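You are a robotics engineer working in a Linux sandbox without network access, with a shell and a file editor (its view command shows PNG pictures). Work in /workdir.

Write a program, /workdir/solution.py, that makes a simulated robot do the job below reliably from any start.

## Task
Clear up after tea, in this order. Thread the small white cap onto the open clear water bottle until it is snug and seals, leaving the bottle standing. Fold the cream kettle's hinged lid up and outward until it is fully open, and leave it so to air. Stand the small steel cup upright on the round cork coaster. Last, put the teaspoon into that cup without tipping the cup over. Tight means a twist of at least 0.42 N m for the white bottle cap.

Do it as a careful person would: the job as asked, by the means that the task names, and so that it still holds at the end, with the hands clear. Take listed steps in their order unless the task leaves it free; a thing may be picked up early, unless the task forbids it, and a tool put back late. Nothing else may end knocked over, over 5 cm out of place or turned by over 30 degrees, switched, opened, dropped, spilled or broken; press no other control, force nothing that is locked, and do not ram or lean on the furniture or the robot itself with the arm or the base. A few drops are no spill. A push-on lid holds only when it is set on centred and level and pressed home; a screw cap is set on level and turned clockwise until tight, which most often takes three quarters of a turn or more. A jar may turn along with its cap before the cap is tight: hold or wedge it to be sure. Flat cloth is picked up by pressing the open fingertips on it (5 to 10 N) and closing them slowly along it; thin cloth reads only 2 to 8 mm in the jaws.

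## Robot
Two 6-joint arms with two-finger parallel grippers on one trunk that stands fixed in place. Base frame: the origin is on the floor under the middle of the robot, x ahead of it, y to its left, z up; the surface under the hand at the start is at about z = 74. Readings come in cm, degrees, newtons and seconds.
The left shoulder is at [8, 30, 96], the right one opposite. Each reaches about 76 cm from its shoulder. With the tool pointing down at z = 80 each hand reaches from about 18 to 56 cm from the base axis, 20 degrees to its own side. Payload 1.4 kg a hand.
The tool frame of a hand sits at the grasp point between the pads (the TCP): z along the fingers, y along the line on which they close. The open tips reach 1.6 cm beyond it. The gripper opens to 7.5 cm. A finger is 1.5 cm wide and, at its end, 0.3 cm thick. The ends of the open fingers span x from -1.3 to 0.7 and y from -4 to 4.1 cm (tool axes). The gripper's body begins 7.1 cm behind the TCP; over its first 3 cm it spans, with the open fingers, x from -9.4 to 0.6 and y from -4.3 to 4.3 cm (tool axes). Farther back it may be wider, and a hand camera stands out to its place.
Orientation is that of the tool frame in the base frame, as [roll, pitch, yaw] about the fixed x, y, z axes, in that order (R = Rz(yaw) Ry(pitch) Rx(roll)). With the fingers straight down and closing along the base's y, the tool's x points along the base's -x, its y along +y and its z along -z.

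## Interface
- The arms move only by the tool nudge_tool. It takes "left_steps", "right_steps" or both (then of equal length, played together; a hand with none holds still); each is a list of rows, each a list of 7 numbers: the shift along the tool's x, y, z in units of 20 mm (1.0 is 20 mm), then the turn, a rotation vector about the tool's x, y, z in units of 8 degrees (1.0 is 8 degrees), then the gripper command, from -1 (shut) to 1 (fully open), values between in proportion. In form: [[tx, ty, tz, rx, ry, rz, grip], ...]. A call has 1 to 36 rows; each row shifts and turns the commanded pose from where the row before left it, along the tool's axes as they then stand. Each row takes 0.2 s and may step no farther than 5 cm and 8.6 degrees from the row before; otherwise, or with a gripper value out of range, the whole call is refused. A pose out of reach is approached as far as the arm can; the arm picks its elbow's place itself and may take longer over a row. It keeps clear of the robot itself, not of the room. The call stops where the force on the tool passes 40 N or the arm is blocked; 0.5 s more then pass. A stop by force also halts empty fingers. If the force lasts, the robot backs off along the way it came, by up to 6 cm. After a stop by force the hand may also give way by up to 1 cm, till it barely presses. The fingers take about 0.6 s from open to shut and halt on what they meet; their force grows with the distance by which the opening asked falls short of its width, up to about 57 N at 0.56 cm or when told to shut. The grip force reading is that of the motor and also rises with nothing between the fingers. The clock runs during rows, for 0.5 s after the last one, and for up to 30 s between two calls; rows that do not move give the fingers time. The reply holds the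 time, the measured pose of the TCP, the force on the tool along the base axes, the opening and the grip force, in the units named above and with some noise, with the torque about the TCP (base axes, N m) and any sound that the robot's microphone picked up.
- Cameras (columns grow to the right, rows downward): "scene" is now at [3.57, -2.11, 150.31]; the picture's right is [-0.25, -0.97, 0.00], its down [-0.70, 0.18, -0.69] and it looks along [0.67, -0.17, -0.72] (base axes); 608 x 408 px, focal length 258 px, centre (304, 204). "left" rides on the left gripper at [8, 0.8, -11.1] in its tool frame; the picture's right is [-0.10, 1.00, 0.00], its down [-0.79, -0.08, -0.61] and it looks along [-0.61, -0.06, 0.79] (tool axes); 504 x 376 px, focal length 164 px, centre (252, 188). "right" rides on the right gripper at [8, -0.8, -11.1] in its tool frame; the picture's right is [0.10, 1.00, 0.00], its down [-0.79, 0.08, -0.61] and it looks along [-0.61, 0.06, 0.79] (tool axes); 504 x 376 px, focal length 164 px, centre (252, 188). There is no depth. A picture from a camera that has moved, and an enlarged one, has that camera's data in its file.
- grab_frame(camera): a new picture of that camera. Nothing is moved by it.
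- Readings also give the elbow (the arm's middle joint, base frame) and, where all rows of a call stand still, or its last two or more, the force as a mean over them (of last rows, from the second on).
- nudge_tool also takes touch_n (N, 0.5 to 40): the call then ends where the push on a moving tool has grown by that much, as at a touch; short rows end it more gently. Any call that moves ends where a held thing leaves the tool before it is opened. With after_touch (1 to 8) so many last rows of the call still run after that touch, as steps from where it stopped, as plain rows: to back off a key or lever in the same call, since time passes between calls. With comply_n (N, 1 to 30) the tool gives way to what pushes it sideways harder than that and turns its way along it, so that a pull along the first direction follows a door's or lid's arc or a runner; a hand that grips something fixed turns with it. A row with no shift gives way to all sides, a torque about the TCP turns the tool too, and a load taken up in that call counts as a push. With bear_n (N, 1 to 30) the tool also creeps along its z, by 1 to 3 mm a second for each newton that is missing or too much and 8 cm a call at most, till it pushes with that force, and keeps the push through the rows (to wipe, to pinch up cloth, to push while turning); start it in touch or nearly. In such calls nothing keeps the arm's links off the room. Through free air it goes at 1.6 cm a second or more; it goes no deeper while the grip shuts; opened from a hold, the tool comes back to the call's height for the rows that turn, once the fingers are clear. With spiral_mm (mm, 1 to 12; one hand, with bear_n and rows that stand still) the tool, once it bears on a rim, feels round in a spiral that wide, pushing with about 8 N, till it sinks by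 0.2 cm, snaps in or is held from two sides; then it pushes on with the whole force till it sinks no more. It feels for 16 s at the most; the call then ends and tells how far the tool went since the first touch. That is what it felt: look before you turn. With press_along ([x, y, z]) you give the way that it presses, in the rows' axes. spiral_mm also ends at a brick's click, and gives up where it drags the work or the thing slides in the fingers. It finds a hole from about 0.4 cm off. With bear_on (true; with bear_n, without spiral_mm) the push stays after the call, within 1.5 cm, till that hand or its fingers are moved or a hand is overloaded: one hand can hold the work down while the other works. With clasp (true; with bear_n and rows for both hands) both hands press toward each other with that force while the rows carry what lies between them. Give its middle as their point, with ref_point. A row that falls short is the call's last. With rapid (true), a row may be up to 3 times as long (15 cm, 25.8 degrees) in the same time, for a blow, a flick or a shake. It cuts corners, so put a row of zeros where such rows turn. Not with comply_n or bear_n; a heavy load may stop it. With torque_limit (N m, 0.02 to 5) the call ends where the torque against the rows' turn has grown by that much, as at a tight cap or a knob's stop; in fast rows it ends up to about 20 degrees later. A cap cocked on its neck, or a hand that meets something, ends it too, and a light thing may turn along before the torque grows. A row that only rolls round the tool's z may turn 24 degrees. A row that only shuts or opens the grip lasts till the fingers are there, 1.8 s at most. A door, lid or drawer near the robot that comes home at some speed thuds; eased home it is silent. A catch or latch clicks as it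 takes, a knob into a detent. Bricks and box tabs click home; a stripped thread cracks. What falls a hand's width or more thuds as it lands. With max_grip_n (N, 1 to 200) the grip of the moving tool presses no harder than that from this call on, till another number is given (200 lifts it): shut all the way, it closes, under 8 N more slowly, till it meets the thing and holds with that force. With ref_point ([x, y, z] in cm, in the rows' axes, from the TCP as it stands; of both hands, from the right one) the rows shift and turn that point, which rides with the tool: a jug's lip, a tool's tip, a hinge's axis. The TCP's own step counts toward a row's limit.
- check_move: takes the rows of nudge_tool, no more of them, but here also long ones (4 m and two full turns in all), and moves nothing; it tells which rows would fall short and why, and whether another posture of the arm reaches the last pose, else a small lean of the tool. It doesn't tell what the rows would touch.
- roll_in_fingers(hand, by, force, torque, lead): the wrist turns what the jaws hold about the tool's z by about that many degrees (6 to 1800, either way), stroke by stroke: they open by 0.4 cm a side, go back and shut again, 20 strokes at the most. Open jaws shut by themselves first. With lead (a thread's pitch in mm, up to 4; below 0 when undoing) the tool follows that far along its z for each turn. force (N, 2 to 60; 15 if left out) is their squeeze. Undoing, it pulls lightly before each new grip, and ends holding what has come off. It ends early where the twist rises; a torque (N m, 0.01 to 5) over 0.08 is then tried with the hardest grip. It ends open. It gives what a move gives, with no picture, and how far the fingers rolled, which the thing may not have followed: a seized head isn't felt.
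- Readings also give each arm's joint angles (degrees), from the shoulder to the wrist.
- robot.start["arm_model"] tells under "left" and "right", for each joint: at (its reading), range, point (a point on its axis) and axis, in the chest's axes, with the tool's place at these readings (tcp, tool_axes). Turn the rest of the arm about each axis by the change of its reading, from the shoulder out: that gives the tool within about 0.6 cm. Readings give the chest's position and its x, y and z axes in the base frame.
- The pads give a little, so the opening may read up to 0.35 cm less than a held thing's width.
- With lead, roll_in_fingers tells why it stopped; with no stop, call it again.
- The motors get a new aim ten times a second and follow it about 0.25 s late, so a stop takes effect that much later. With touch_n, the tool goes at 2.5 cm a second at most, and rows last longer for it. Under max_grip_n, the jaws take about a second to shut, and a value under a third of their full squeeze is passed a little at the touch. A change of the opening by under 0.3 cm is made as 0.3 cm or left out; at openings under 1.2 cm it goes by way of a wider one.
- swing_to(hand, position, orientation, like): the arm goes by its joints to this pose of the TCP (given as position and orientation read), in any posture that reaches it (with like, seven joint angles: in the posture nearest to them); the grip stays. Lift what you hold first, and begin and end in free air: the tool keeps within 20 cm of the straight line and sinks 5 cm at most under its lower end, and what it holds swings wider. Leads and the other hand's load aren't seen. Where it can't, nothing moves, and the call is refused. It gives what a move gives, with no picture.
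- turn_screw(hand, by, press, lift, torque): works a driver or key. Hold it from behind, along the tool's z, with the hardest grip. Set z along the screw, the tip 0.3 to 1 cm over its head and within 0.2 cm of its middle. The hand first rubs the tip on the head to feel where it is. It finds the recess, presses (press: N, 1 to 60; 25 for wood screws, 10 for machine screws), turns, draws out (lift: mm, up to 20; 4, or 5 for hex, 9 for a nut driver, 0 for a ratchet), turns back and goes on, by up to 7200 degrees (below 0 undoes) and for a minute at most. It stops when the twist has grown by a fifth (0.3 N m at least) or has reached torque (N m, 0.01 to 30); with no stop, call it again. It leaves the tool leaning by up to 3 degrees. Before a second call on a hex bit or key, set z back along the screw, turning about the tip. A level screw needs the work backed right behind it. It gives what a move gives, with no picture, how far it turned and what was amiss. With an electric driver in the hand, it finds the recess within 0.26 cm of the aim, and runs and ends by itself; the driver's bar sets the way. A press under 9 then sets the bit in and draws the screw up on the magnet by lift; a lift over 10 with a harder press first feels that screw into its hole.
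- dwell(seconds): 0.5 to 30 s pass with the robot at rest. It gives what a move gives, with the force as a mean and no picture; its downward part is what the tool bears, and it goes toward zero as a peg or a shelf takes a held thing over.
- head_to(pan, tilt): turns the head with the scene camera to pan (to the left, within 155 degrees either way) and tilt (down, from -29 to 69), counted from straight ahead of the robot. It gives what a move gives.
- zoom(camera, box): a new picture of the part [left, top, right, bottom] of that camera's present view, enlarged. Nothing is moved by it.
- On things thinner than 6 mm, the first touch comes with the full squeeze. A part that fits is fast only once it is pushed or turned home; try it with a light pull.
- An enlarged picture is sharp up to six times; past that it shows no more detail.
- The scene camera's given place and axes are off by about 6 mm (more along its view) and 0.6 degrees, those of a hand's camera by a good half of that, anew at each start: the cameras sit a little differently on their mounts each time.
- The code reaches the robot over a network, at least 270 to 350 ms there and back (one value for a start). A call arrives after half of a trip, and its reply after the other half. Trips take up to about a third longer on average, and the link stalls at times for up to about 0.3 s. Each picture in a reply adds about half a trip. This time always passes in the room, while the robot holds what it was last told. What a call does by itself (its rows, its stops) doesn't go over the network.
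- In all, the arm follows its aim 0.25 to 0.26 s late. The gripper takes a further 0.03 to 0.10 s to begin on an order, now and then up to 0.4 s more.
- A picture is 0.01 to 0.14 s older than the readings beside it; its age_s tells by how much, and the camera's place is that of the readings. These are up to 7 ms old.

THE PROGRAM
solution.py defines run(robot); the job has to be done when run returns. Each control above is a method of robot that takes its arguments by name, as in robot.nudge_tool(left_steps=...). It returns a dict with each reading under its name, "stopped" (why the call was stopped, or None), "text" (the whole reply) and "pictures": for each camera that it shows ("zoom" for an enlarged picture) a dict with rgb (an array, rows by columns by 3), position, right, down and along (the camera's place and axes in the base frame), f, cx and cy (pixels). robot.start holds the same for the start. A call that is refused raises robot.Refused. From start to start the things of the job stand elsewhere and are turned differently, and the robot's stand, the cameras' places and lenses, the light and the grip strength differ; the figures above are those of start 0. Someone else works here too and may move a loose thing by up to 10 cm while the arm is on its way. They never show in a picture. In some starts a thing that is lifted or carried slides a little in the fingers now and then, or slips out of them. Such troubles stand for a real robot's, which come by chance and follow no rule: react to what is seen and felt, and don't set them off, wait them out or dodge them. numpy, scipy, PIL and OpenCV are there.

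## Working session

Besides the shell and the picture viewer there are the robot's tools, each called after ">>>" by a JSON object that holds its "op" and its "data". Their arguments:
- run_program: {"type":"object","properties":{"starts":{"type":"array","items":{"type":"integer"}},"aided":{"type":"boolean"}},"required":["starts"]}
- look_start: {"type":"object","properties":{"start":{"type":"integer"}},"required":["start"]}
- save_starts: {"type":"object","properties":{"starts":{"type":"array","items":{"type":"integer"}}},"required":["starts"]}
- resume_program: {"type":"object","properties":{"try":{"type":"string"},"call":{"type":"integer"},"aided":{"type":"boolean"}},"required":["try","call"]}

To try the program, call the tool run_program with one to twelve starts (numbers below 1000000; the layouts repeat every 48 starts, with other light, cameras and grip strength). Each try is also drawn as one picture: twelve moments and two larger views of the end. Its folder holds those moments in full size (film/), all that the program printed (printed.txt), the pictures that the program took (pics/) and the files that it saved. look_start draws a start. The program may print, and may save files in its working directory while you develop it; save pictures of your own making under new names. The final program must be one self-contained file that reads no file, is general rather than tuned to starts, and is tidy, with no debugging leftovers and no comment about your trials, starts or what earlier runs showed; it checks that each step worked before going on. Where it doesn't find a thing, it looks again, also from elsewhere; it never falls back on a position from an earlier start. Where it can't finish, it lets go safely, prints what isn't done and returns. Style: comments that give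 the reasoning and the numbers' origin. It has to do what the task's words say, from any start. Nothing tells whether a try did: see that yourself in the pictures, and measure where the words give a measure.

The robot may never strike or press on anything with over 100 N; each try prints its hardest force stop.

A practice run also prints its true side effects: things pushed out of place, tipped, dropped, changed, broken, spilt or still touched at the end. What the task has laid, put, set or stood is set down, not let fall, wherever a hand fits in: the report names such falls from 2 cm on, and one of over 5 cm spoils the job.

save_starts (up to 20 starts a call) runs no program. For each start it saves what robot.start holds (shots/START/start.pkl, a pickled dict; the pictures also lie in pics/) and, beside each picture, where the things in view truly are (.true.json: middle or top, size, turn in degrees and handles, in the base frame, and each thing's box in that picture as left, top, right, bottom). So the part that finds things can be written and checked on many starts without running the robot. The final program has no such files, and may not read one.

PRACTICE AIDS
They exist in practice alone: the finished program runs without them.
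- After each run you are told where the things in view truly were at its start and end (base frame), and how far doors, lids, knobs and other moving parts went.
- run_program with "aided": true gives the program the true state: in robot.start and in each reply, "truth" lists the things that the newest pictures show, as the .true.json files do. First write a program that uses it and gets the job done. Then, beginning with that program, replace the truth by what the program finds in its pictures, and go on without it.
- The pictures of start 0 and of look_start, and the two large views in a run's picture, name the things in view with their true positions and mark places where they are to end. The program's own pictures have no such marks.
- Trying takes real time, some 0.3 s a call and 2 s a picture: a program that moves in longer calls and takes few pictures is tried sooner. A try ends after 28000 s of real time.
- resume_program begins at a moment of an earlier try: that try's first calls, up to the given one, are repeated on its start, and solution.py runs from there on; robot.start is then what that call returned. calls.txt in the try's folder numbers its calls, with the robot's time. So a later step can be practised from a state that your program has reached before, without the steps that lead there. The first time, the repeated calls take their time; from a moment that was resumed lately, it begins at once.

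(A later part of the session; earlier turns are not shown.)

```bash
cd /workdir && dev/build.sh final && python3 dev/lint.py && cp solution.py dev/final_v17.py && cat dev/src/00_head.py dev/src/10_geometry.py dev/src/20_arm.py dev/src/30_view.py
```

```text
1886 solution.py
undefined []
"""Clear up after tea: cap the bottle, open the kettle, cup on coaster, spoon in cup.

Lengths are in cm in the base frame; angles are in degrees unless a line says otherwise.
"""
from collections import namedtuple
from contextlib import suppress
from functools import cached_property

import cv2
import numpy as np
from scipy.optimize import least_squares
from scipy.sparse.csgraph import dijkstra
from scipy.spatial.distance import cdist
from scipy.spatial.transform import Rotation


# ---------------------------------------------------------------------------- geometry

TABLE = 74.0
UP = np.array([0.0, 0.0, 1.0])
SIDE = {"left": 1.0, "right": -1.0}
OTHER = {"left": "right", "right": "left"}


def about(axis, angle):
    """Rotation matrices about coordinate axis 0, 1 or 2; angle may be an array."""
    angle = np.radians(angle)
    i, j = (axis + 1) % 3, (axis + 2) % 3
    R = np.zeros(np.shape(angle) + (3, 3))
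    R[..., axis, axis] = 1
    R[..., i, i] = R[..., j, j] = np.cos(angle)
    R[..., j, i] = np.sin(angle)
    R[..., i, j] = -np.sin(angle)
    return R


def turned(vector):
    """Rotation matrix of a rotation vector."""
    return Rotation.from_rotvec(vector, degrees=True).as_matrix()


def turn_of(R):
    """Rotation vector of a rotation matrix."""
    return Rotation.from_matrix(R).as_rotvec(degrees=True)


def aim(heading, lean=0.0, bank=0.0):
    """Tool axes with the fingers down, tipped toward `heading` by `lean` and sideways by `bank`.

    Without bank the jaws close along a level line, across the heading.
    """
    return about(2, heading) @ about(0, bank) @ about(1, 180 - np.asarray(lean, float))


def level(heading):
    """Level unit vectors that point along the headings."""
    return about(2, heading)[..., 0]


def bearing(vector):
    return np.degrees(np.arctan2(vector[..., 1], vector[..., 0]))


def heading_of(R):
    """The heading of tool axes, whatever their lean."""
    return wrap(bearing(R[..., 1]) - 90)


def wrap(angle):
    return (angle + 180) % 360 - 180


def ramp(value, zero, one):
    """0 at `zero`, 1 at `one`, straight in between."""
    return np.clip((value - zero) / (one - zero), 0, 1)


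def grid(*values):
    """All combinations of the values, as one flat array for each."""
    return [v.ravel().astype(float) for v in np.meshgrid(*values, indexing="ij")]


class Pose:
    """A frame (or an array of frames): origin p and axes R."""

    def __init__(self, p, R):
        self.p, self.R = np.asarray(p, float), np.asarray(R, float)

    def __matmul__(self, other):
        return Pose(self.at(other.p), self.R @ other.R)

    def __getitem__(self, index):
        return Pose(np.broadcast_to(self.p, self.R.shape[:-1])[index], self.R[index])

    def at(self, local):
        """Where a point given in this frame lies."""
        return self.p + (self.R @ np.asarray(local, float)[..., None])[..., 0]

    def inverse(self):
        back = np.swapaxes(self.R, -1, -2)
        return Pose(-(back @ self.p[..., None])[..., 0], back)

    def shifted(self, by):
        return Pose(self.p + by, self.R)

    def backed(self, by):
        return Pose(self.p - by * self.R[..., 2], self.R)

    def toward(self, other, share):
        """That share of the straight way to another pose."""
        return Pose(self.p + share * (other.p - self.p), turned(share * turn_of(other.R @ self.R.T)) @ self.R)

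    def corrected(self, error):
        """Shifted by error[:3] and turned about its origin by the rotation vector error[3:]."""
        return Pose(self.p + error[:3], turned(error[3:]) @ self.R)

    def error_to(self, other):
        return np.r_[other.p - self.p, turn_of(other.R @ self.R.T)]

    def distance(self, other, per_degree=0.1):
        error = self.error_to(other)
        return max(np.linalg.norm(error[:3]), per_degree * np.linalg.norm(error[3:]))

    def swung(self, pivot, R):
        """Turned by R about the point `pivot`."""
        return Pose(pivot + (R @ (self.p - pivot)[..., None])[..., 0], R @ self.R)


def placing(local, point, R):
    """The pose with axes R that puts its own point `local` on `point`."""
    return Pose(point - R @ np.asarray(local, float), R)


def between_poses(poses, step, turn):
    """The poses with as many more between them as keep each step within `step` cm and `turn` degrees."""
    path = [poses[0]]
    for here, there in zip(poses, poses[1:]):
        count = max(1, int(np.ceil(here.distance(there, step / turn) / step)))
        path += [here.toward(there, k / count) for k in range(1, count + 1)]
    return path


def on_table(camera, rays):
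    """Where rays, given in a camera's axes, meet the table."""
    rays = rays @ camera.R.T
    return camera.p + rays * (TABLE - camera.p[2]) / np.minimum(rays[..., 2:], -1e-3)


# ---------------------------------------------------------------------------- arm model

# Link lengths and joint ranges as in robot.start["arm_model"]. The joints used here are heading,
# shoulder, elbow, wrist pitch, wrist yaw (0 is straight) and roll.
ARM_BASE = {hand: np.array([6.0, 30.0 * side, 96.0]) for hand, side in SIDE.items()}
SHOULDER, UPPER_ARM, WRIST = 2.0, 26.4, 7.4
FOREARM = np.array([-6.0, 0.0, 24.5])
HAND = np.array([4.4, 0.0, 16.6])
ELBOW_STRAIGHT = np.degrees(np.arctan2(-FOREARM[0], FOREARM[2]))
JOINT_LOW = np.array([-140, -88, ELBOW_STRAIGHT + 8, -88, -88, -118])  # a straight arm is slow to come to rest
JOINT_HIGH = np.array([140, 118, 175, 88, 88, 118])
OPEN = 7.5
HARDEST = 200  # N: as a limit of the grip, this lifts it


def links(hand, q):
    """Shoulder, elbow, wrist pitch point, wrist yaw frame and tool frame at the joint angles q."""
    q = np.asarray(q, float)
    plane = about(2, q[..., 0])
    shoulder = ARM_BASE[hand] + SHOULDER * plane[..., 0]
    elbow = shoulder + UPPER_ARM * (plane @ about(1, q[..., 1]))[..., 2]
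    wrist = elbow + plane @ about(1, q[..., 1] + q[..., 2]) @ FOREARM
    R = plane @ about(1, q[..., 1] + q[..., 2] + q[..., 3])
    yaw = Pose(wrist + WRIST * R[..., 2], R)
    R = R @ about(0, q[..., 4]) @ about(2, q[..., 5])
    return shoulder, elbow, wrist, yaw, Pose(yaw.p + R @ HAND, R)


def forward(hand, q):
    return links(hand, q)[-1]


def inverse(hand, tool):
    """Joint angles (elbow up) for tool poses. Out of reach, the elbow angle leaves its range."""
    centre = tool.p - tool.R @ HAND - ARM_BASE[hand]
    heading = bearing(centre)
    M = about(2, -heading) @ tool.R
    pitch = np.arctan2(M[..., 0, 2], M[..., 2, 2]) % (2 * np.pi)
    out = np.hypot(centre[..., 0], centre[..., 1]) - SHOULDER - WRIST * np.sin(pitch)
    up = centre[..., 2] - WRIST * np.cos(pitch)
    fore = np.linalg.norm(FOREARM)
    cosine = (out ** 2 + up ** 2 - UPPER_ARM ** 2 - fore ** 2) / (2 * UPPER_ARM * fore)
    bend = np.sign(1 - cosine) * np.arccos(np.clip(1 - np.abs(1 - cosine), -1, 1))
    shoulder = np.degrees(np.arctan2(out, up) - np.arctan2(fore * np.sin(bend), UPPER_ARM + fore * np.cos(bend)))
    elbow = np.degrees(bend) + ELBOW_STRAIGHT
    return np.stack([heading, shoulder, elbow, np.degrees(pitch) - shoulder - elbow,
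                     -np.degrees(np.arcsin(np.clip(M[..., 1, 2], -1, 1))),
                     np.degrees(np.arctan2(M[..., 1, 0], M[..., 1, 1]))], -1)


def slack(q):
    """Degrees left to the nearest end of a joint's range."""
    return np.minimum(q - JOINT_LOW, JOINT_HIGH - q).min(-1)


# The hand as balls (x, y, z, radius in tool axes), from the given outline and from side views.
# A finger's y counts outward from its pad.
FINGER_BALLS = np.array([[-0.3, 0.2, 0.9, 0.7], [-0.5, 0.5, -0.6, 1.0], [-1.2, 0.9, -2.4, 1.5],
                         [-2.3, 1.4, -4.8, 2.2], [-1.6, 1.6, -7.8, 2.2], [-6.4, 1.2, -8.4, 2.4]])
FINGER_COUNT = 8  # the first so many of an arm's balls are the fingers proper
PALM_BALLS = np.array([[-2.2, 0, -9.0, 3.0], [-6.6, 0, -9.0, 3.0], [-4.4, 0, -12.5, 3.3], [-4.4, 0, -16.6, 3.5],
                       [1.0, 0, -12.5, 1.3], [3.5, 0, -12.3, 1.3], [6.0, 0, -12.1, 1.3], [8.6, 0, -11.9, 2.1]])


def arm_balls(hand, q, gap, load=None):
    """Middles and radii of balls that cover an arm; `load` adds balls that ride with the tool."""
    shoulder, elbow, wrist, yaw, tool = links(hand, q)
    finger = FINGER_BALLS + [0, gap / 2, 0, 0]
    fingers = np.stack([finger, finger * [1, -1, 1, 1]], 1).reshape(-1, 4)
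    riding = np.vstack([fingers, PALM_BALLS] + ([] if load is None else [load]))
    along = [wrist + (elbow - wrist) * t for t in (0, 0.2, 0.4, 0.6, 0.8, 1)]
    along += [elbow + (shoulder - elbow) * t for t in (0.25, 0.5, 0.75)]
    along += [yaw.at([-6.3, 0, 0]), yaw.at([-5.5, 0, -4.0])]  # the wrist yaw motor
    along += [wrist - 18.5 * (about(2, q[..., 0]) @ about(1, q[..., 1] + q[..., 2]))[..., 2]]  # the forearm's crook
    radii = [4.3, 4, 4, 4, 4.5, 5.5, 4.5, 4.5, 4.5, 4.0, 3.5, 5.5]
    middles = tool.p[..., None, :] + riding[:, :3] @ np.swapaxes(tool.R, -1, -2)
    return np.concatenate([middles, np.stack(along, -2)], -2), np.r_[riding[:, 3], radii]


def gap_to_posts(points, posts):
    """Distance from each point to the nearest of some upright cylinders (x, y, radius, top)."""
    x, y, radius, top = np.transpose(posts)
    aside = np.hypot(points[..., :1] - x, points[..., 1:2] - y) - radius
    above = points[..., 2:] - top
    return (np.hypot(np.maximum(aside, 0), np.maximum(above, 0)) + np.minimum(np.maximum(aside, above), 0)).min(-1)


def gap_to_trunk(points):
    """Distance from each point to the beam that carries the arms; check_move shows where that ends."""
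    beyond = points[..., [0, 2]] - [16.0, 87.5]
    return np.linalg.norm(np.maximum(beyond, 0), axis=-1) + np.minimum(beyond.max(-1), 0)


def gap_to_balls(points, middles, radii):
    """Distance from each point to an arm, less 1 cm: the robot refuses to come very near itself."""
    return (cdist(points.reshape(-1, 3), middles) - radii).min(-1).reshape(points.shape[:-1]) - 1.0


# ---------------------------------------------------------------------------- pictures

# What a hand covers in a picture (tool axes; a finger's y counts outward from its pad).
FINGER_OUTLINE = np.array([[0.5, -0.15, 1.9], [0.5, 0.55, 1.9], [-1.2, -0.15, 1.6], [-5.5, -0.15, -5.0],
                           [0.7, -0.15, -7.0], [0.7, 3.4, -6.5], [0.7, 3.4, -8.5]])
PALM_OUTLINE = np.array([[x, y, z] for x in (0.7, -9.6) for y in (-6.0, 6.0) for z in (-6.9, -14.0)])


class View:
    """A picture with its camera pose (axes: right, down, along)."""

    def __init__(self, picture):
        self.rgb = np.asarray(picture["rgb"])
        self.f = picture["f"]
        self.centre = np.array([picture["cx"], picture["cy"]])
        axes = np.column_stack([picture["right"], picture["down"], picture["along"]])
        self.given = self.pose = Pose(picture["position"], Rotation.from_matrix(axes).as_matrix())
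        self.size = np.array(self.rgb.shape[1::-1])
        self.seen = np.ones(self.rgb.shape[:2], np.float32)  # 0 where the robot is in the way
        # Ratios of the colours don't change in shadow; the 6 tames the grain in dark places.
        log = np.log(cv2.GaussianBlur(self.rgb.astype(np.float32), (0, 0), 0.7) + 6)
        self.tint = np.dstack([log[..., 0] - log[..., 1], log[..., 1] - log[..., 2], log[..., 1]])
        self.pale = log[..., 2] - log[..., 0]  # every thing of the job is less red than the wood
        reddish = self.tint[(self.tint[..., 0] > 0.6) & (self.tint[..., 2] > 2.8)]
        self.wood_seen = len(reddish) > 5000
        self.wood_tint = np.median(reddish, 0) if self.wood_seen else np.array([0.85, 0.6, 3.7], np.float32)

    def project(self, points, pose=None):
        pose = pose or self.pose
        local = (np.asarray(points) - pose.p) @ pose.R
        pixels = self.centre + self.f * local[..., :2] / np.maximum(local[..., 2:], 0.5)
        return np.where(local[..., 2:] > 0.5, pixels, -1e4)

    def hide_balls(self, middles, radii):
        depth = (middles - self.pose.p) @ self.pose.R[:, 2]
        for pixel, radius, away in zip(self.project(middles), radii, depth):
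            if away > 2 * radius and np.abs(pixel).max() < 5000:
                cv2.circle(self.seen, tuple(int(v) for v in pixel), int(1.15 * self.f * radius / away), 0, -1)

    def hide_hull(self, points):
        pixels = self.project(points)
        pixels = pixels[np.abs(pixels).max(1) < 9000]
        if len(pixels) > 2:
            cv2.fillConvexPoly(self.seen, cv2.convexHull(pixels.astype(np.int32)), 0)

    def hide_hand(self, tool, gap):
        finger = FINGER_OUTLINE + [0, gap / 2, 0]
        for corners in (finger, finger * [1, -1, 1], PALM_OUTLINE):
            self.hide_hull(tool.at(corners))

    def edge_strength(self, pixels, any_edge):
        """How much the picture changes along rows of pixels that lead out of a thing.

        Before the table, only a change toward red counts, which leaves out shadows and glints. With
        `any_edge`, for other backgrounds, each change does, and a strong one little more than a weak one.
        """
        window = np.r_[np.ones(3), 0, -np.ones(3)][None] / 3
        paler, lighter = (cv2.filter2D(sample(image, pixels), -1, window, borderType=cv2.BORDER_REPLICATE)
                          for image in (self.pale, self.tint[..., 2]))
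        return 0.4 * np.sqrt(np.hypot(paler, 0.6 * lighter)) if any_edge else paler

    @cached_property
    def colours(self):
        """How well each pixel fits each material, 0 to 1.

        Red, yellow and light are counted from the table's own colour, which takes out the camera's
        cast. Typical values: cork -0.5, -0.1, 0.8; steel -0.7, -0.45, 0.1; bottle -0.8, -0.55, 1.1;
        cap -0.8, -0.55, 1.7.
        """
        red, yellow, light = np.moveaxis(self.tint - self.wood_tint, -1, 0)
        wood = ramp(red, -0.45, -0.22)
        grey = ramp(red, -0.4, -0.6) * ramp(yellow, -0.22, -0.38)
        return {"wood": wood, "other": 1 - wood, "grey": grey,
                "cork": ramp(red, -0.22, -0.36) * ramp(red, -0.75, -0.62) * ramp(yellow, -0.38, -0.24),
                "clear": grey * ramp(yellow, -0.35, -0.47) * ramp(light, 0.2, 0.6),
                "white": grey * ramp(light, 0.9, 1.4)}


def sample(image, pixels):
    """The image's values at the pixels (any shape of array), 0 outside it."""
    flat = np.asarray(pixels, np.float32).reshape(-1, 2) - 0.5
    rows = np.pad(flat, ((0, -len(flat) % 512), (0, 0))).reshape(-1, 512, 2)
    values = cv2.remap(np.asarray(image, np.float32), rows, None, cv2.INTER_LINEAR)
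    return values.ravel()[:len(flat)].reshape(np.shape(pixels)[:-1])


def blur(image, sigma):
    return cv2.GaussianBlur(image, (0, 0), sigma)


# The table top as a chart of 2.5 mm cells.
CELL = 0.25
CHART = np.stack(np.meshgrid(np.arange(12, 92, CELL), np.arange(-60, 60, CELL), [TABLE], indexing="ij"), -1)[:, :, 0]


def grain(view, pose=None):
    """The wood grain that a view shows, laid on the chart, and the cells where it shows it."""
    pixels = view.project(CHART, pose)
    bare = cv2.erode((view.colours["wood"] * view.seen > 0.5).astype(np.uint8), np.ones((3, 3), np.uint8))
    shown = (sample(bare, pixels) > 0.99).astype(np.float32)
    light = sample(np.log(view.rgb[..., :2].sum(-1, dtype=np.float32) + 10), pixels)

    def mean(values, sigma):
        return blur(values * shown, sigma) / (blur(shown, sigma) + 1e-4)

    streaks = (mean(light, 0.8) - mean(light, 3.5)) * shown
    return np.clip(streaks / (np.sqrt(mean(streaks ** 2, 6)) + 2e-3), -2.5, 2.5), shown


def match_grain(chart, view, pose, half, reach):
    """Rays of a view's camera and the table points that they show, found by correlating patches of grain."""
    known, known_shown = chart
    streaks, shown = grain(view, pose)
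    box = (2 * half + 1,) * 2
    usable = (cv2.blur(shown, box) > 0.8) & (cv2.blur(known_shown, box) > 0.6)
    edge = half + reach
    rays, points = [], []
    for i, j in np.argwhere(usable[edge:-edge:10, edge:-edge:10]) * 10 + edge:
        fit = cv2.matchTemplate(known[i - edge:i + edge + 1, j - edge:j + edge + 1],
                                streaks[i - half:i + half + 1, j - half:j + half + 1], cv2.TM_CCORR_NORMED)
        a, b = np.unravel_index(fit.argmax(), fit.shape)
        if min(a, b) > 0 and max(a, b) < 2 * reach and fit[a, b] > 0.4:
            tops = [0.5 * (v[0] - v[2]) / min(v[0] - 2 * v[1] + v[2], -1e-6)
                    for v in (fit[a - 1:a + 2, b], fit[a, b - 1:b + 2])]
            rays.append((CHART[i, j] - pose.p) @ pose.R)
            points.append(CHART[i, j] + CELL * np.array([a - reach + tops[0], b - reach + tops[1], 0]))
    return np.reshape(rays, (-1, 3)), np.reshape(points, (-1, 3))


def register(chart, view, rough):
    """A camera's true pose from the grain, with the matches that agree; None if too few do.

    `rough` is for a pose that may be off by several degrees, which is up to 6 cm on the table.
    """
    rounds = [(14, 26, (2.0, 1.0, 0.5))] * rough + [(14, 8, (0.5, 0.2)), (12, 3, (0.1,))]
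    spread = np.array([2, 2, 2, 6, 6, 6]) * (1.0 if rough else 0.25)
    error = np.zeros(6)
    for half, reach, scales in rounds:
        rays, points = match_grain(chart, view, view.pose.corrected(error), half, reach)
        if len(rays) < 25:
            return None

        def misses(e):
            return (on_table(view.pose.corrected(e), rays) - points)[:, :2]

        for scale in scales:
            error = least_squares(lambda e: np.r_[misses(e).ravel(), scale * e / spread], error,
                                  loss="cauchy", f_scale=scale).x
    good = np.linalg.norm(misses(error), axis=1) < 0.15
    if good.sum() < 25 or good.mean() < 0.5:
        return None
    return view.pose.corrected(error), rays[good], points[good]
```

```bash
cd /workdir && cat dev/src/40_things.py dev/src/60_rig.py dev/src/65_find.py
```

```text
# ---------------------------------------------------------------------------- things

def ring(radius, z, x=0.0, length=None):
    """Points round a level circle, or round an ellipse with the half `length` along x."""
    return level(np.arange(0, 360, 7.5)) * [length or radius, radius, 0] + [x, 0, z]


def lathe(*profile):
    return np.vstack([ring(radius, z) for radius, z in profile])


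def mirrored(*points):
    return np.vstack([points, np.array(points) * [1, -1, 1]])


class Shape:
    """A thing's look in its own frame (origin under its middle, x along its heading).

    Its outline is that of convex `pieces`; `posts` (x, radius, height) cover it as an obstacle.
    It is searched for by the `colour` that lies `inset` inside its outline.
    """

    def __init__(self, colour, pieces, posts, inset=0.5, is_round=True, any_edge=False):
        self.colour, self.pieces, self.posts = colour, pieces, posts
        self.inset, self.is_round, self.any_edge = inset, is_round, any_edge


# All sizes were measured in calibrated close-ups.
BOTTLE_HEIGHT, CAP_HEIGHT, CUP_HEIGHT, COASTER_HEIGHT = 17.9, 1.7, 5.2, 0.6
CUP_RADIUS, COASTER_RADIUS = 3.9, 5.0
NECK = lathe((2.0, 15.2), (1.95, BOTTLE_HEIGHT))
BOTTLE = Shape("clear", [lathe((3.15, 0), (3.47, 0.8), (3.52, 12.8), (3.24, 14.0), (2.64, 15.2)), NECK],
               [(0, 3.45, 14.5), (0, 2.2, BOTTLE_HEIGHT + 0.4)])
CAP_SEAT = 16.95  # the height of the cap's lower edge on the start of the thread; tight, it is 0.5 lower
CAPPED_BOTTLE = Shape("clear", BOTTLE.pieces + [lathe((2.18, CAP_SEAT - 0.5), (2.18, CAP_SEAT + 1.2))], BOTTLE.posts)
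CAP = Shape("white", [lathe((2.18, 0), (2.18, CAP_HEIGHT))], [(0, 2.2, CAP_HEIGHT)])
COASTER = Shape("cork", [lathe((COASTER_RADIUS, 0), (COASTER_RADIUS, COASTER_HEIGHT))],
                [(0, COASTER_RADIUS, COASTER_HEIGHT)])
# The cup's outer wall mirrors what it stands on, so only its rim and inside show.
CUP = Shape("grey", [ring(CUP_RADIUS, CUP_HEIGHT)], [(0, CUP_RADIUS, CUP_HEIGHT)])
SPOON = Shape("other", [mirrored([-7, 0.3, 0.3], [-6.6, 0.47, 0.3], [-4, 0.42, 0.6]),
                        mirrored([-4, 0.42, 0.6], [2.4, 0.22, 1.2]), ring(1.45, 1.2, 4.65, 2.35)],
              [(-5.5, 1.5, 0.8), (-2.5, 1.5, 1.2), (0.5, 1.5, 1.4), (4.6, 2.4, 1.4)], inset=0.25, is_round=False)
# The kettle heads from its spout to its handle, which is a tube round the given (x, z). Its outline
# runs along its black foot, not the table. Once open, the lid stands before the handle.
KNOB, HINGE = np.array([-1.25, 0, 22.3]), np.array([6.25, 0, 19.9])
HANDLE = np.vstack([lathe((0.4, -1.1), (0.9, -0.7), (1.18, 0), (0.9, 0.7), (0.4, 1.1)) + [x, 0, z]
                    for x, z in ((6.5, 18.5), (9.9, 18.5), (11.7, 17.4), (12.4, 15), (12.6, 7), (11.5, 5.3), (8, 4.4))])
SPOUT = mirrored([-7.8, 0.5, 19.6], [-4.4, 3.55, 19.6])  # its opening, before the lid
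KETTLE = Shape("other", [lathe((8.0, 1.65), (7.95, 3.0), (6.0, 20.2)), HANDLE],
               [(0, 8.0, 6), (0, 7.5, 13), (0, 6.7, 21), (-6.3, 2.4, 20), (KNOB[0], 1.4, 23.1), (10, 4.0, 20)],
               is_round=False, any_edge=True)
OPEN_KETTLE = Shape("other", [lathe((8.0, 1.65), (7.95, 3.0), (6.0, 19.4))],
                    KETTLE.posts + [(0.5, 4.5, 25.5), (6.0, 6.0, 31.5)], any_edge=True)  # the lid ajar, and upright
KETTLE_BODY = Shape("other", KETTLE.pieces[:1], KETTLE.posts[:3], inset=1.0, any_edge=True)

# What is searched for. The kettle's turn is made out once its round body has been found.
SHAPES = {"kettle": KETTLE_BODY, "bottle": BOTTLE, "coaster": COASTER, "cup": CUP, "spoon": SPOON, "cap": CAP}
CARRIED = ("cap", "cup", "spoon")  # these may fall and roll; the others are moved by 10 cm at the most

# The ways in which a thing on the table can be off, each scaled by how far it may be.
SHIFTED_AND_TURNED = np.diag([3.0, 3.0, 0, 0, 0, 20.0])
SHIFTED, TURNED = SHIFTED_AND_TURNED[:2], SHIFTED_AND_TURNED[5:]


def hulls(view, pieces):
    return [piece[cv2.convexHull(view.project(piece).astype(np.float32), returnPoints=False).ravel()]
            for piece in pieces]


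def outline(view, pieces, spacing):
    """Points along the outline that the view has of convex pieces, and the outward normals there."""
    rims = hulls(view, pieces)
    points, normals = [], []
    for rim in rims:
        edges = np.roll(rim, -1, 0) - rim
        across = np.cross(edges, rim - view.pose.p)
        run = np.r_[0, np.cumsum(np.linalg.norm(across, axis=1) / np.linalg.norm(rim - view.pose.p, axis=1))]
        at = np.arange(spacing / 2, run[-1], spacing)
        k = np.searchsorted(run, at) - 1
        along = rim[k] + edges[k] * ((at - run[k]) / np.diff(run)[k])[:, None]
        outward = across[k] / np.linalg.norm(across[k], axis=1, keepdims=True)
        free = np.ones(len(at), bool)
        for other in rims:
            if other is not rim:
                walls = np.cross(np.roll(other, -1, 0) - other, other - view.pose.p)
                free &= ((along + 0.1 * outward - view.pose.p) @ walls.T > 0).any(1)
        points.append(along[free])
        normals.append(outward[free])
    return np.vstack(points), np.vstack(normals)


def darkness(view, piece, width, contrast):
    """The share of a piece's outline that is darker, by `contrast` (a logarithm), `width` within it than without."""
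    points, normals = outline(view, [piece], 0.3)
    inside, outside = (sample(view.tint[..., 2], view.project(points + way * normals)) for way in (-width, width))
    return ramp(outside - inside, 0, contrast).mean()


class Thing:
    """A shape at a pose. A picture has `shown` a share of its outline, and confirmed the share `fit` of that."""

    def __init__(self, shape, pose, fit=0.0, shown=0.0):
        self.shape, self.pose, self.fit, self.shown = shape, pose, fit, shown

    @property
    def p(self):
        return self.pose.p

    @property
    def is_there(self):
        return self.fit > 0.6 and self.shown > 0.25

    @property
    def is_gone(self):
        """Its place is in plain view, and it isn't there."""
        return self.shown > 0.4 and not self.is_there

    def pieces(self):
        return [self.pose.at(piece) for piece in self.shape.pieces]

    def points(self):
        return np.vstack(self.pieces())

    def posts(self):
        tops = [(self.pose.at([x, 0, height]), radius) for x, radius, height in self.shape.posts]
        return [(x, y, radius, top) for (x, y, top), radius in tops]

    def hide(self, view):
        """Masks it in a view, so that it isn't taken for the edge of something else."""
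        for x, y, radius, top in self.posts():
            view.hide_hull(lathe((radius, self.p[2]), (radius, top)) + [x, y, 0])

    def edges(self, view, reach, any_edge):
        """The outline's visible points and normals, and how far outward the picture has its edge there."""
        points, normals = outline(view, self.pieces(), 0.25)
        if not len(points):  # it lies behind the camera
            return points, normals, np.zeros(0), 0.0
        steps = np.linspace(-1.5, 1.5, 37) * reach
        pixels = view.project(points[:, None] + steps[:, None] * normals[:, None])
        seen = sample(view.seen, pixels) > 0.99
        drop = view.edge_strength(pixels, any_edge) * cv2.erode(seen.astype(np.uint8), np.ones((1, 7), np.uint8))
        best = (drop * np.exp(-0.25 * (steps / reach) ** 2)).argmax(1)
        near = np.maximum(drop, 0) ** 2 * (np.abs(np.arange(37) - best[:, None]) <= 3)
        offset = near @ steps / (near.sum(1) + 1e-9)
        shown = seen[:, 14:23].all(1)
        return points[shown], normals[shown], np.where(drop.max(1) > 0.12, offset, 9.0)[shown], shown.mean()

    def fitted(self, view, ways=None, reach=1.0, any_edge=False):
        """The thing moved along `ways` till its outline lies on edges of the view, sought within about `reach`."""
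        if ways is None:
            ways = SHIFTED if self.shape.is_round else SHIFTED_AND_TURNED
        thing, amounts = self, np.zeros(len(ways))
        for reach in np.maximum(reach * np.array([1, 1, 0.6, 0.4, 0.25, 0.25]), 0.25):
            points, normals, offsets, shown = thing.edges(view, reach, any_edge or self.shape.any_edge)
            slopes = np.hstack([normals, np.radians(np.cross(points - thing.p, normals))]) @ ways.T
            change = np.zeros(len(ways))
            for scale in reach * np.array([1.5, 0.8, 0.4, 0.25, 0.25]):
                weights = (offsets < 9) / (1 + ((offsets - slopes @ change) / scale) ** 2) ** 2 / 0.15 ** 2
                change = np.linalg.solve(slopes.T * weights @ slopes + np.eye(len(ways)),
                                         slopes.T * weights @ offsets - amounts)
            amounts += change
            agree = np.abs(offsets - slopes @ change) < 0.15
            thing = Thing(self.shape, self.pose.corrected(amounts @ ways), agree.sum() / max(len(agree), 20), shown)
        return thing


def scan(view, shape, spots, count=3):
    """The likeliest few places for a shape among the spots: its colour inside its outline, none outside."""
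    colour = view.colours[shape.colour]
    spots = spots[(np.abs(view.project(spots) / view.size - 0.5) < 0.6).all(1)]
    spots = spots[(spots + shape.pieces[0][:, 2].max() * UP - view.pose.p) @ view.pose.R[:, 2] > 8]
    if not len(spots):
        return []
    middle = spots.mean(0)
    facing = bearing(middle - view.pose.p)
    points, normals = outline(view, [Pose(middle, about(2, facing)).at(piece) for piece in shape.pieces], 0.8)
    inner, outer = ((points + way * normals - middle) @ about(2, facing) for way in (-shape.inset, 0.6))
    core = view.project(spots + inner[:, 2].mean() * UP)
    spots = spots[sample(colour, core) + 1 - sample(view.seen, core) > 0.3]
    turns = [0] if shape.is_round else np.arange(0, 360, 6.0)
    scores = np.zeros((len(turns), len(spots)))
    for k, turn in enumerate(turns if len(spots) else []):
        poses = Pose(spots[:, None], about(2, bearing(spots - view.pose.p) + turn)[:, None])
        inside, outside = view.project(poses.at(inner)), view.project(poses.at(outer))
        seen = sample(view.seen, inside) * sample(view.seen, outside)
        contrast = sample(colour, inside) - sample(colour, outside)
        scores[k] = (contrast * seen).sum(1) / np.maximum(seen.sum(1), 0.7 * len(inner))
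    best = []
    while len(best) < count and scores.size and scores.max() > 0.15:
        k, n = np.unravel_index(scores.argmax(), scores.shape)
        heading = bearing(spots[n] - view.pose.p) + turns[k]
        best.append(Thing(shape, Pose(spots[n], about(2, heading)), scores[k, n]))
        scores[:, np.linalg.norm(spots - spots[n], axis=1) < 3] = 0
    return best


# ---------------------------------------------------------------------------- the whole robot

class Rig:
    """The robot, its calibration and what it knows of the table."""

    def __init__(self, robot):
        self.robot, self.readings = robot, robot.start
        self.things = {}  # where each thing that stands free was last seen
        self.cap = "off"  # then "on" the bottle's neck, then "tight"
        self.cap_turn = 0.0  # how far it has been screwed on
        self.arms = {hand: Arm(self, hand) for hand in SIDE}
        self.head_error = np.zeros(6)
        self.whole = {}  # the newest whole picture of each camera
        self.chart = None

    def call(self, name, **arguments):
        try:
            reply = getattr(self.robot, name)(**arguments)
        except self.robot.Refused as refusal:
            raise Setback(f"the robot refused {name}: {refusal}") from refusal
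        if "left_position" in reply:
            self.readings = reply
        return reply

    def picture(self, camera, box=None):
        """A new view with its true pose, and with the arms masked."""
        if box is None:
            view = self.whole[camera] = View(self.call("grab_frame", camera=camera)["pictures"][camera])
        else:
            view = View(self.call("zoom", camera=camera, box=[float(edge) for edge in box])["pictures"]["zoom"])
            view.wood_tint = view.wood_tint if view.wood_seen else self.whole[camera].wood_tint
        if camera == "scene":
            view.pose = view.given.corrected(self.head_error)
        else:
            view.pose = self.arms[camera].camera(self.arms[camera].q)
        for hand, arm in self.arms.items():
            view.hide_hand(arm.pose, arm.gap)
            if hand != camera:
                view.hide_balls(*arm.balls())
        return view

    def close_up(self, camera, points, margin=1.0):
        """A view enlarged so that it holds the points with `margin` cm to spare."""
        whole = self.whole[camera]
        pose = whole.pose if camera == "scene" else self.arms[camera].camera(self.arms[camera].q)
        points = np.reshape(points, (-1, 3))
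        pixels = whole.project(points, pose)
        spare = margin * whole.f / max(((points - pose.p) @ pose.R[:, 2]).min(), 5)
        low, high = pixels.min(0) - spare, pixels.max(0) + spare
        size = whole.size * np.clip(((high - low) / whole.size).max(), 1 / 6, 1)
        corner = np.clip((low + high - size) / 2, 0, whole.size - size)
        return self.picture(camera, [*corner, *(corner + size)])

    def sight(self, arm, rough=False):
        """A whole picture from a free hand, whose grain also refines that arm's calibration."""
        view = self.picture(arm.hand)
        found = (not rough and register(self.chart, view, rough=False)) or register(self.chart, view, rough=True)
        if found and (rough or np.linalg.norm(view.pose.error_to(found[0])[:3]) < 2.0):
            some = np.linspace(0, len(found[1]) - 1, min(40, len(found[1]) // 2)).astype(int)
            arm.sightings.append((arm.q, found[1][some], found[2][some]))
            arm.refit()
            view.pose = arm.camera(arm.q)
        return view

    def draw_chart(self, views):
        """Merges the grain in the head's views; sharper views count more."""
        layers = [(*grain(view), view.f ** 2) for view in views]
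        weight = sum(shown * sharp for _, shown, sharp in layers)
        merged = sum(streaks * shown * sharp for streaks, shown, sharp in layers) / (weight + 1)
        self.chart = merged.astype(np.float32), (weight > 0).astype(np.float32)

    def calibrate(self):
        """Finds the errors of both arms and of the head's camera.

        The table's grain is the target: the head charts it, and the hands look at it from postures
        that work all joints. These lie above the bottle's height and short of the kettle.
        """
        for arm in self.arms.values():
            arm.sightings.clear()
            arm.slide(arm.pose.shifted((98 - arm.pose.p[2]) * UP))
            arm.park()
        self.call("head_to", pan=0, tilt=55)
        self.picture("scene")
        views = [self.close_up("scene", [[18, y, TABLE], [18, y + 45, TABLE], [80, y + 22, TABLE]]) for y in (-45, 0)]
        self.draw_chart(views)
        for hand, arm in self.arms.items():
            side = SIDE[hand]
            self.sight(arm, rough=True)
            for x, y, z, heading, lean, bank in ((36, 24, 98, 65, 0, 0), (45, 22, 101, -5, 42, 0),
                                                 (43, 2, 100, -35, 22, 0), (30, 4, 98, -60, 5, 20),
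                                                 (34, 16, 98, -100, 0, 0), (26, 24, 98, -20, 5, -22)):
                arm.travel(Pose([x, y * side, z], aim(heading * side, lean, bank * side)))
                self.sight(arm, rough=True)
            arm.park()
            if len(arm.sightings) < 3:
                raise Setback(f"the {hand} hand's camera shows too little of the table")
        head, arms = views[0].pose, list(self.arms.values())

        def ground(head_error):
            """Where charted points truly lie, if the head's camera is off by so much."""
            return lambda points: on_table(head.corrected(head_error), (points - head.p) @ head.R)

        def misses(x):
            parts = [x[:6] / 0.6]
            for arm, errors in zip(arms, x[6:].reshape(2, -1)):
                parts += arm.grain_misses(errors, ground(x[:6])) + [(errors - ERROR_USUAL) / ERROR_SPREAD]
            return np.concatenate(parts)

        x = least_squares(misses, np.concatenate([np.zeros(6)] + [arm.errors for arm in arms]), max_nfev=10).x
        for arm, errors in zip(arms, x[6:].reshape(2, -1)):
            arm.errors = errors
            arm.sightings = [(q, rays, ground(x[:6])(points)) for q, rays, points in arm.sightings]
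        self.head_error = x[:6]
        for view in views + [self.whole["scene"]]:
            view.pose = view.given.corrected(self.head_error)
        self.draw_chart(views)

    def mask_things(self, view, name, place=None):
        """Masks the loads and the other things; with a `place`, only things that may stand before it."""
        for other_name, other in self.things.items():
            away = np.linalg.norm((other.p - view.pose.p)[:2])
            before = place is None or (other_name != "coaster" and away < np.linalg.norm((place - view.pose.p)[:2]) + 3)
            if other_name != name and before:
                other.hide(view)
        for arm in self.arms.values():
            if arm.load:
                balls = arm.load.balls()
                view.hide_balls(arm.pose.at(balls[:, :3]), balls[:, 3])

    def look(self, name, camera="scene", guess=None, **how):
        """Fits a thing anew in a close-up of the place where it was, or where it is guessed to be."""
        thing = guess or self.things[name]
        view = self.close_up(camera, thing.points(), 2.0)
        self.mask_things(view, name, thing.p)
        return thing.fitted(view, **how)

    def search(self, name, camera="scene"):
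        """Searches the table as far as a camera shows it. True if the thing is found; it is then noted."""
        if camera == "scene":
            view = self.close_up(camera, [[18, -40, TABLE], [18, 40, TABLE], [80, 0, TABLE + 23]])
        else:
            view = self.picture(camera)
        self.mask_things(view, name)
        spots = CHART[::2, ::2].reshape(-1, 3)
        spots = spots[(np.hypot(spots[:, 0], spots[:, 1]) < 86) & (np.abs(spots[:, 1]) < 52)]
        if name in self.things and name not in CARRIED:  # farther off, it would be something like it
            spots = spots[np.linalg.norm(spots - self.things[name].p, axis=1) < 13]
        coaster = name != "coaster" and self.things.get("coaster")
        for guess in scan(view, SHAPES[name], spots):
            if coaster and np.linalg.norm(guess.p - coaster.p) < COASTER_RADIUS:
                guess.pose = guess.pose.shifted(COASTER_HEIGHT * UP)
            thing = self.look(name, camera, guess) if guess.fit > 0.3 else guess
            # A find takes more proof than a thing in its old place; the spoon's handle alone looks like any strip.
            if thing.fit > 0.7 and thing.shown > (0.8 if name == "spoon" else 0.25):
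                log("found", name, camera, thing.p, thing.fit, thing.shown, tr(NAMES[name]))
                self.things[name] = self.whole_kettle(thing) if name == "kettle" else thing
                return True
        return False

    def whole_kettle(self, body):
        """The kettle with its turn, as the head sees it by the handle and by the spout, which is dark in any light."""
        before = self.things.get("kettle")
        if before and before.shape is OPEN_KETTLE:  # the raised lid hides the handle
            return Thing(OPEN_KETTLE, Pose(body.p, before.pose.R), body.fit, body.shown)
        view = self.close_up("scene", body.pose.at(lathe((10, 0), (14, 21))))
        self.mask_things(view, "kettle", body.p)
        view.hide_hull(body.points())  # so that only the handle's outline is fitted
        fits = [Thing(KETTLE, Pose(body.p, about(2, heading))).fitted(view, TURNED) for heading in range(0, 360, 6)]
        best = max(fits, key=lambda kettle: darkness(view, kettle.pose.at(SPOUT), 0.6, 1.4) + 0.5 * kettle.fit)
        log("kettle turn", bearing(best.pose.R[:, 0]), best.fit, darkness(view, best.pose.at(SPOUT), 0.6, 1.4), "far", max(darkness(view, k.pose.at(SPOUT), 0.6, 1.4) + 0.5 * k.fit for k in fits if k.pose.distance(best.pose) > 2))
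        return Thing(KETTLE, best.pose, body.fit, body.shown)

    def spot(self, name, camera="scene"):
        """Looks for a thing where it was and, if it is gone, all over the table. True if its place is known.

        A thing that is merely hidden counts as still there. One that is gone stays noted as an
        obstacle, but unconfirmed.
        """
        if camera != "scene":
            self.sight(self.arms[camera])
        if name in self.things:
            before, now = self.things[name], self.look(name, camera)
            log("spot", name, camera, now.p, now.fit, now.shown, tr(NAMES[name]))
            if now.is_there:
                self.things[name] = now
            elif now.is_gone:
                self.things[name] = Thing(before.shape, before.pose)
        return self.is_known(name) or self.search(name, camera)

    def is_known(self, name):
        return name in self.things and self.things[name].is_there

    def locate(self, name):
        """Where a thing is. If the head doesn't find it, the arms make way, and then look themselves."""
        free = [arm for arm in self.arms.values() if not arm.engaged]
        seen = self.is_known(name)
        if not seen:
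            for arm in free:
                arm.park()
            seen = self.spot(name)
        for x, y, z, heading, lean in ((45, 32, 101, -10, 42), (48, 8, 103, -25, 42), (32, 15, 100, -40, 15)):
            for arm in free:
                lookout = Pose([x, y * SIDE[arm.hand], z], aim(heading * SIDE[arm.hand], lean))
                if not seen and arm.margin(lookout) > 1:
                    arm.travel(lookout)
                    seen = self.spot(name, arm.hand)
                    arm.park()
        if not seen:
            if name in CARRIED:
                self.things.pop(name, None)
            raise Setback(f"the {name} isn't to be seen")
        return self.things[name]

    def survey(self):
        """Brings the places of all known things up to date, as far as the head sees them."""
        for name in list(self.things):
            self.spot(name)
```

```bash
cd /workdir && cat dev/src/50_hand.py
```

```text
# ---------------------------------------------------------------------------- one arm

class Setback(Exception):
    """An attempt didn't work; the step looks again and starts over."""


# What parts an arm from its readings: six joint offsets, the shift and tilt of its base, the wrist's
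# sag at a level hand, and the shift and turn of its camera. The spreads follow the robot's data.
ERROR_USUAL = np.r_[np.zeros(11), 0.5, np.zeros(6)]
ERROR_SPREAD = np.array([1, 1, 1, 3, 3, 3, 0.8, 0.8, 0.2, 0.8, 0.8, 0.15, 0.3, 0.3, 0.3, 0.35, 0.35, 0.35])
# Measured on the joints: the lag (degrees) at which each begins to move, and its stiffness (N m a degree).
FRICTION = np.array([0.2, 0.6, 0.42, 0.38, 0.27, 0.27])
STIFFNESS = np.array([1.4, 1.4, 1.4, 0.18, 0.18, 0.18])
HOVER, RETREAT = 6.0, 7.0  # a hand comes to its work from so far above, and leaves so far back along its fingers


class Load:
    """A thing in the fingers: its pose in the tool's frame, where it was taken, and how wide it is there."""

    def __init__(self, name, held, home, width):
        self.name, self.held, self.home, self.width = name, held, home, width
        self.shape = SHAPES[name]

    def balls(self):
        return np.array([[*self.held.at([x, 0, height / 2]), radius] for x, radius, height in self.shape.posts])

    def upright(self, place, heading):
        """The tool's pose, with this heading, that has the thing stand at `place`."""
        tool = self.held.inverse()
        return Pose(place, about(2, heading - heading_of(tool.R))) @ tool


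class Arm:
    """Moves one arm in true coordinates, that is, with its calibrated errors taken out."""

    def __init__(self, rig, hand):
        self.rig, self.hand = rig, hand
        self.errors = ERROR_USUAL.copy()
        self.mount = self.read.inverse() @ View(rig.readings["pictures"][hand]).given
        self.sightings = []  # joint angles, rays and table points of each registered picture
        self.command, self.grip = self.read, 1.0
        self.engaged = False  # the fingers are on or round something
        self.load = None
        self.random = np.random.default_rng(0)

    @property
    def read(self):
        angles = self.rig.readings[self.hand + "_orientation"]
        return Pose(self.rig.readings[self.hand + "_position"],
                    Rotation.from_euler("xyz", angles, degrees=True).as_matrix())

    @property
    def q(self):
        return inverse(self.hand, self.read)

    @property
    def pose(self):
        return self.true_pose(self.q)

    @property
    def gap(self):
        return self.rig.readings[self.hand + "_finger_gap"]

    @property
    def torque(self):
        return self.rig.readings[self.hand + "_ft_torque"]

    def base(self, errors):
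        R = turned([errors[9], errors[10], 0])
        return Pose(ARM_BASE[self.hand] + errors[6:9] - R @ ARM_BASE[self.hand], R)

    @staticmethod
    def offsets(q, errors):
        sag = errors[11] * np.sin(np.radians(q[..., 1:4].sum(-1, keepdims=True)))
        return errors[:6] + sag * np.eye(6)[3]

    def true_pose(self, q, errors=None):
        errors = self.errors if errors is None else errors
        return self.base(errors) @ forward(self.hand, q + self.offsets(q, errors))

    def camera(self, q, errors=None):
        errors = self.errors if errors is None else errors
        return self.true_pose(q, errors) @ self.mount.corrected(errors[12:])

    def joints(self, pose):
        """The joint readings at which the tool truly has this pose."""
        q = inverse(self.hand, self.base(self.errors).inverse() @ pose)
        return q - self.offsets(q, self.errors)

    def slack(self, q):
        """Room to the ends of the joints' ranges, for the motors and for the links alike."""
        return np.minimum(slack(q), slack(q + self.offsets(q, self.errors)))

    def balls(self, q=None, gap=None):
        q = self.q if q is None else q
        middles, radii = arm_balls(self.hand, q + self.offsets(q, self.errors), self.gap if gap is None else gap,
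                                   self.load and self.load.balls())
        return self.base(self.errors).at(middles), radii

    def room(self, q, gap=None, but=(), touch=(), other_arm=None):
        """Clearance of the arm at joint angles q from each known thing, the table and the robot itself.

        Things named in `but` don't count; those in `touch`, and the "table", don't count for the fingers.
        """
        middles, radii = self.balls(q, gap)
        is_finger = np.arange(len(radii)) < FINGER_COUNT
        gaps = {name: gap_to_posts(middles, thing.posts())
                for name, thing in self.rig.things.items() if name not in but}
        gaps["table"], gaps["trunk"] = middles[..., 2] - TABLE, gap_to_trunk(middles)
        gaps["arm"] = gap_to_balls(middles, *(other_arm or self.rig.arms[OTHER[self.hand]].balls()))
        return np.stack([(gap - radii + 3.0 * is_finger * (name in touch)).min(-1) for name, gap in gaps.items()], -1)

    def margin(self, *poses, **how):
        """How safe a way through true poses is, in cm of room; past 2 degrees left in a joint, 2 more count as 1 cm."""
        way = [self.joints(pose) for pose in poses]
        return np.min([np.minimum(self.room(q, **how).min(-1), self.slack(q) / 2 - 1) for q in way], 0)

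    def stretch(self, *poses):
        """The cost, like 0 to 2 cm of margin, of a nearly straight arm, which has no reach left for corrections."""
        return 2 * ramp(np.min([self.joints(pose)[..., 2] for pose in poses], 0) - ELBOW_STRAIGHT, 35, 0)

    def follow(self, way, push=None, **options):
        """Takes the joints through the readings `way`, a row each; returns why it was stopped, or None.

        Each joint's command runs ahead of it by its friction, and by what it takes to `push`.
        """
        last, commands = self.q, []
        lead = np.clip(inverse(self.hand, self.command) - last, -FRICTION, FRICTION)
        for q in way:
            lead, last = np.clip(lead + 8 * (q - last), -FRICTION, FRICTION), q
            commands.append(forward(self.hand, q + lead + (0 if push is None else self.give(q, push))))
        return self.send(commands, **options)

    def send(self, commands, **options):
        """Plays commanded poses as rows; returns why it was stopped, or None."""
        longer = 3 if options.get("rapid") else 1
        path = between_poses([self.command] + commands, 4.7 * longer, 8.2 * longer)
        for first in range(0, len(path) - 1, 36):
            part = path[first:first + 37]
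            rows = [[*(a.R.T @ (b.p - a.p) / 2).tolist(), *(turn_of(a.R.T @ b.R) / 8).tolist(), self.grip]
                    for a, b in zip(part, part[1:])]
            reply = self.rig.call("nudge_tool", **{self.hand + "_steps": rows}, **options)
            stopped, self.command = reply["stopped"], part[-1]
            if stopped or "out of reach" in reply["text"]:
                for arm in self.rig.arms.values() if stopped else [self]:  # a stop cuts both arms' commands short
                    arm.rest()
            self.feel_load(stopped)
            if stopped:
                return stopped
        return None

    def rest(self):
        """Makes the command known again, as rows only add to it: a swing to the present pose sets it outright."""
        now = self.rig.call("dwell", seconds=0.5)
        self.command = self.read
        with suppress(Setback):
            self.rig.call("swing_to", hand=self.hand, position=now[self.hand + "_position"],
                          orientation=now[self.hand + "_orientation"], like=now[self.hand + "_joint angles"])

    def give(self, q, push):
        """How far the joints give under a force (N) and a torque (N m) of the tool, in base axes."""
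        here = forward(self.hand, q)
        slopes = np.array([here.error_to(forward(self.hand, q + 0.1 * step)) * 10 for step in np.eye(6)])
        return slopes @ (np.asarray(push) * np.repeat([np.degrees(0.01), 1], 3)) / STIFFNESS

    def pushing(self, q, force):
        """The command that makes the tool, held at joint angles q, push with this force."""
        return forward(self.hand, q + self.give(q, np.r_[force, 0, 0, 0]))

    def slide(self, *poses, step=1.5, turn=5.0, **options):
        """Straight through true poses, by at most `step` cm and `turn` degrees in 0.2 s."""
        path = between_poses([self.pose, *poses], step, turn)
        return self.follow([self.joints(pose) for pose in path[1:]], **options)

    def glide(self, way):
        """Follows a way through free air. There, how the joints lag shows where the command truly lies."""
        before = way[-2] if len(way) > 1 else self.q
        if self.follow(way) or self.pose.distance(self.true_pose(way[-1])) > 2:
            self.rest()
            raise Setback(f"the {self.hand} hand was held up on its way")
        lead = inverse(self.hand, self.command) - self.q
        moving = (np.abs(way[-1] - before) > 0.3) & (np.abs(self.q - before) > 0.15)
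        lead = np.where(moving, (lead + FRICTION * np.sign(way[-1] - before)) / 2, lead)
        self.command = forward(self.hand, self.q + np.clip(lead, -FRICTION - 0.2, FRICTION + 0.2))

    def reach(self, pose, within=0.15, step=1.5):
        """Straight through free air to a true pose.

        The motors scatter by about 1 mm, and in height by 2 mm, or 4 mm at a long reach; so it may take tries.
        Later ones pass with up to twice as much, since a fair try is a better end than whatever the last one brings.
        """
        for tries in range(1, 9):
            self.glide([self.joints(on) for on in between_poses([self.pose, pose], step, 5.0)[1:]])
            miss = np.linalg.norm(self.pose.error_to(pose) * [1, 1, 0.5, 0.08, 0.08, 0.08])
            log("  reach", tries, miss / within)
            if miss < within * (1 + (tries - 1) / 7):
                return
            if tries % 4 == 0:
                self.rest()  # if something holds the hand, the tries have wound up its command

    def jaws(self, gap, squeeze=None):
        """Sets the opening; with `squeeze` (N) the jaws shut and hold with that force."""
        self.grip = float(np.clip(2 * gap / OPEN - 1, -1, 1))
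        options = {} if squeeze is None else {"max_grip_n": squeeze}
        self.rig.call("nudge_tool", **{self.hand + "_steps": [[0.0] * 6 + [self.grip]]}, **options)

    def let_go(self, gap):
        self.slide(self.pose)  # takes the strain out of the joints, which would else fling the thing
        self.jaws(gap)

    def withdraw(self, gap=None):
        """Opens to `gap`, if it is given, and backs off along the fingers till they are clear.

        After a setback, something may stand behind the hand; it then rises instead.
        """
        self.load = None
        if gap is not None:
            self.let_go(gap)
        self.engaged = False
        back, up = self.pose.backed(RETREAT), self.pose.shifted(HOVER * UP)
        ways = (self.pose.toward(end, np.array([[0.5], [1.0]])) for end in (back, up))
        behind, above = (self.room(self.joints(way), touch=self.rig.things).min() for way in ways)
        log("withdraw", self.hand, behind, above)
        self.slide(up if behind < min(above - 1.0, -0.2) else back, step=1.0)

    def feel_load(self, stopped):
        """Notices a load that has slipped out. Till it is seen again, it is taken to lie below the hand.

        A spoon that has only rolled onto its flat side still keeps the jaws 2 mm apart.
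        """
        if self.load and (self.gap < max(self.load.width - 1.0, 0.1) or "left the tool" in (stopped or "")):
            load, self.load = self.load, None
            pose = self.pose @ load.held
            self.rig.things[load.name] = Thing(load.shape, Pose([*pose.p[:2], TABLE], about(2, heading_of(pose.R))))
            raise Setback(f"the {load.name} slipped out of the fingers")

    def route(self, goal):
        """Joint angles along a clear way to the joint angles `goal`, or None.

        The way is the shortest through a cloud of random postures, whose links are checked only
        as they are needed. It keeps 2.5 cm clear, less near an end that has less; but under
        1 cm only from the very thing that is so near there.
        """
        ends = np.array([self.q, goal])
        end_room, end_points = self.room(ends), self.true_pose(ends).p
        end_room = np.maximum(end_room.min(-1, keepdims=True), np.minimum(end_room, 1.25))

        def clear(q):
            away = np.linalg.norm(self.true_pose(q).p[:, None] - end_points, axis=-1, keepdims=True)
            return (self.room(q) >= np.minimum(2.5, (end_room - 0.25 + 0.15 * away).min(1))).all(-1)

        def between(a, b):
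            return np.linspace(a, b, int(np.abs(b - a).max() / 2.5) + 2)

        if clear(between(*ends)).all():
            return between(*ends)
        for spread, count in ((1.0, 300), (2.0, 900)):
            share = np.clip(self.random.uniform(-0.3, 1.3, (count, 1)), 0, 1)
            scatter = self.random.normal(0, [12, 16, 16, 16, 10, 15], (count, 6))
            cloud = ends[0] + share * (ends[1] - ends[0]) + spread * scatter * self.random.uniform(0.2, 1, (count, 1))
            tips = self.true_pose(cloud).p
            # Over the part of the table whose things are known, and not toward the robot's own trunk.
            fit = (self.slack(cloud) > 2) & (tips[:, 0] > 20) & (np.abs(tips[:, 1]) < 45) & clear(cloud)
            nodes = np.vstack([ends, cloud[fit]])
            cost = np.linalg.norm((nodes[:, None] - nodes) * [1, 1, 0.7, 0.5, 0.4, 0.25], axis=-1) ** 1.15
            checked = set()
            for _ in range(400):
                length, before = dijkstra(cost, indices=1, return_predecessors=True)
                if not np.isfinite(length[0]):
                    break
                way = [0]
                while way[-1] != 1:
                    way.append(before[way[-1]])
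                legs = list(zip(way, way[1:]))
                blocked = [leg for leg in legs if leg not in checked and not clear(between(*nodes[list(leg)])).all()]
                if not blocked:
                    return np.vstack([between(*nodes[list(leg)]) for leg in legs])
                checked.update(legs)
                for a, b in blocked:
                    cost[a, b] = cost[b, a] = 0
        return None

    def travel(self, pose, step=3.0):
        """Goes to a pose in free air, round whatever is in the way."""
        way = self.route(self.joints(pose))
        if way is None:
            raise Setback(f"no clear way for the {self.hand} hand")
        path, kept = forward(self.hand, way), [0]
        for k in range(1, len(way) - 1):
            if path[kept[-1]].distance(path[k + 1], per_degree=step / 7) > step:
                kept.append(k)
        self.glide(way[kept[1:] + [len(way) - 1]])
        if self.pose.distance(pose) > 0.4:
            self.reach(pose, within=0.4)

    def park(self):
        """Back and outward, where the arm hides nothing on the table from the head."""
        pose = Pose([27, 38 * SIDE[self.hand], 97], aim(15 * SIDE[self.hand]))
        if self.pose.distance(pose) > 3:
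            self.travel(pose)

    def grain_misses(self, errors, ground=None):
        """How far, under these errors, the registered pictures' grain lies from where it belongs."""
        cameras = self.camera(np.array([seen[0] for seen in self.sightings]), errors)
        misses = []
        for k, (_, rays, points) in enumerate(self.sightings):
            points = points if ground is None else ground(points)
            # The angle is what is measured: 1 mm at 20 cm is about what the model leaves over.
            scale = 0.005 * np.linalg.norm(points - cameras.p[k], axis=1, keepdims=True) + 0.1
            misses.append(((on_table(cameras[k], rays) - points)[:, :2] / scale).ravel())
        return misses

    def refit(self):
        """Fits the errors to all registered pictures; the newest, nearest to the work, counts most."""
        def misses(errors):
            *older, newest = self.grain_misses(errors)
            return np.concatenate(older + [2.5 * newest, (errors - ERROR_USUAL) / ERROR_SPREAD])

        self.errors = least_squares(misses, self.errors, x_scale=ERROR_SPREAD, max_nfev=6).x
```

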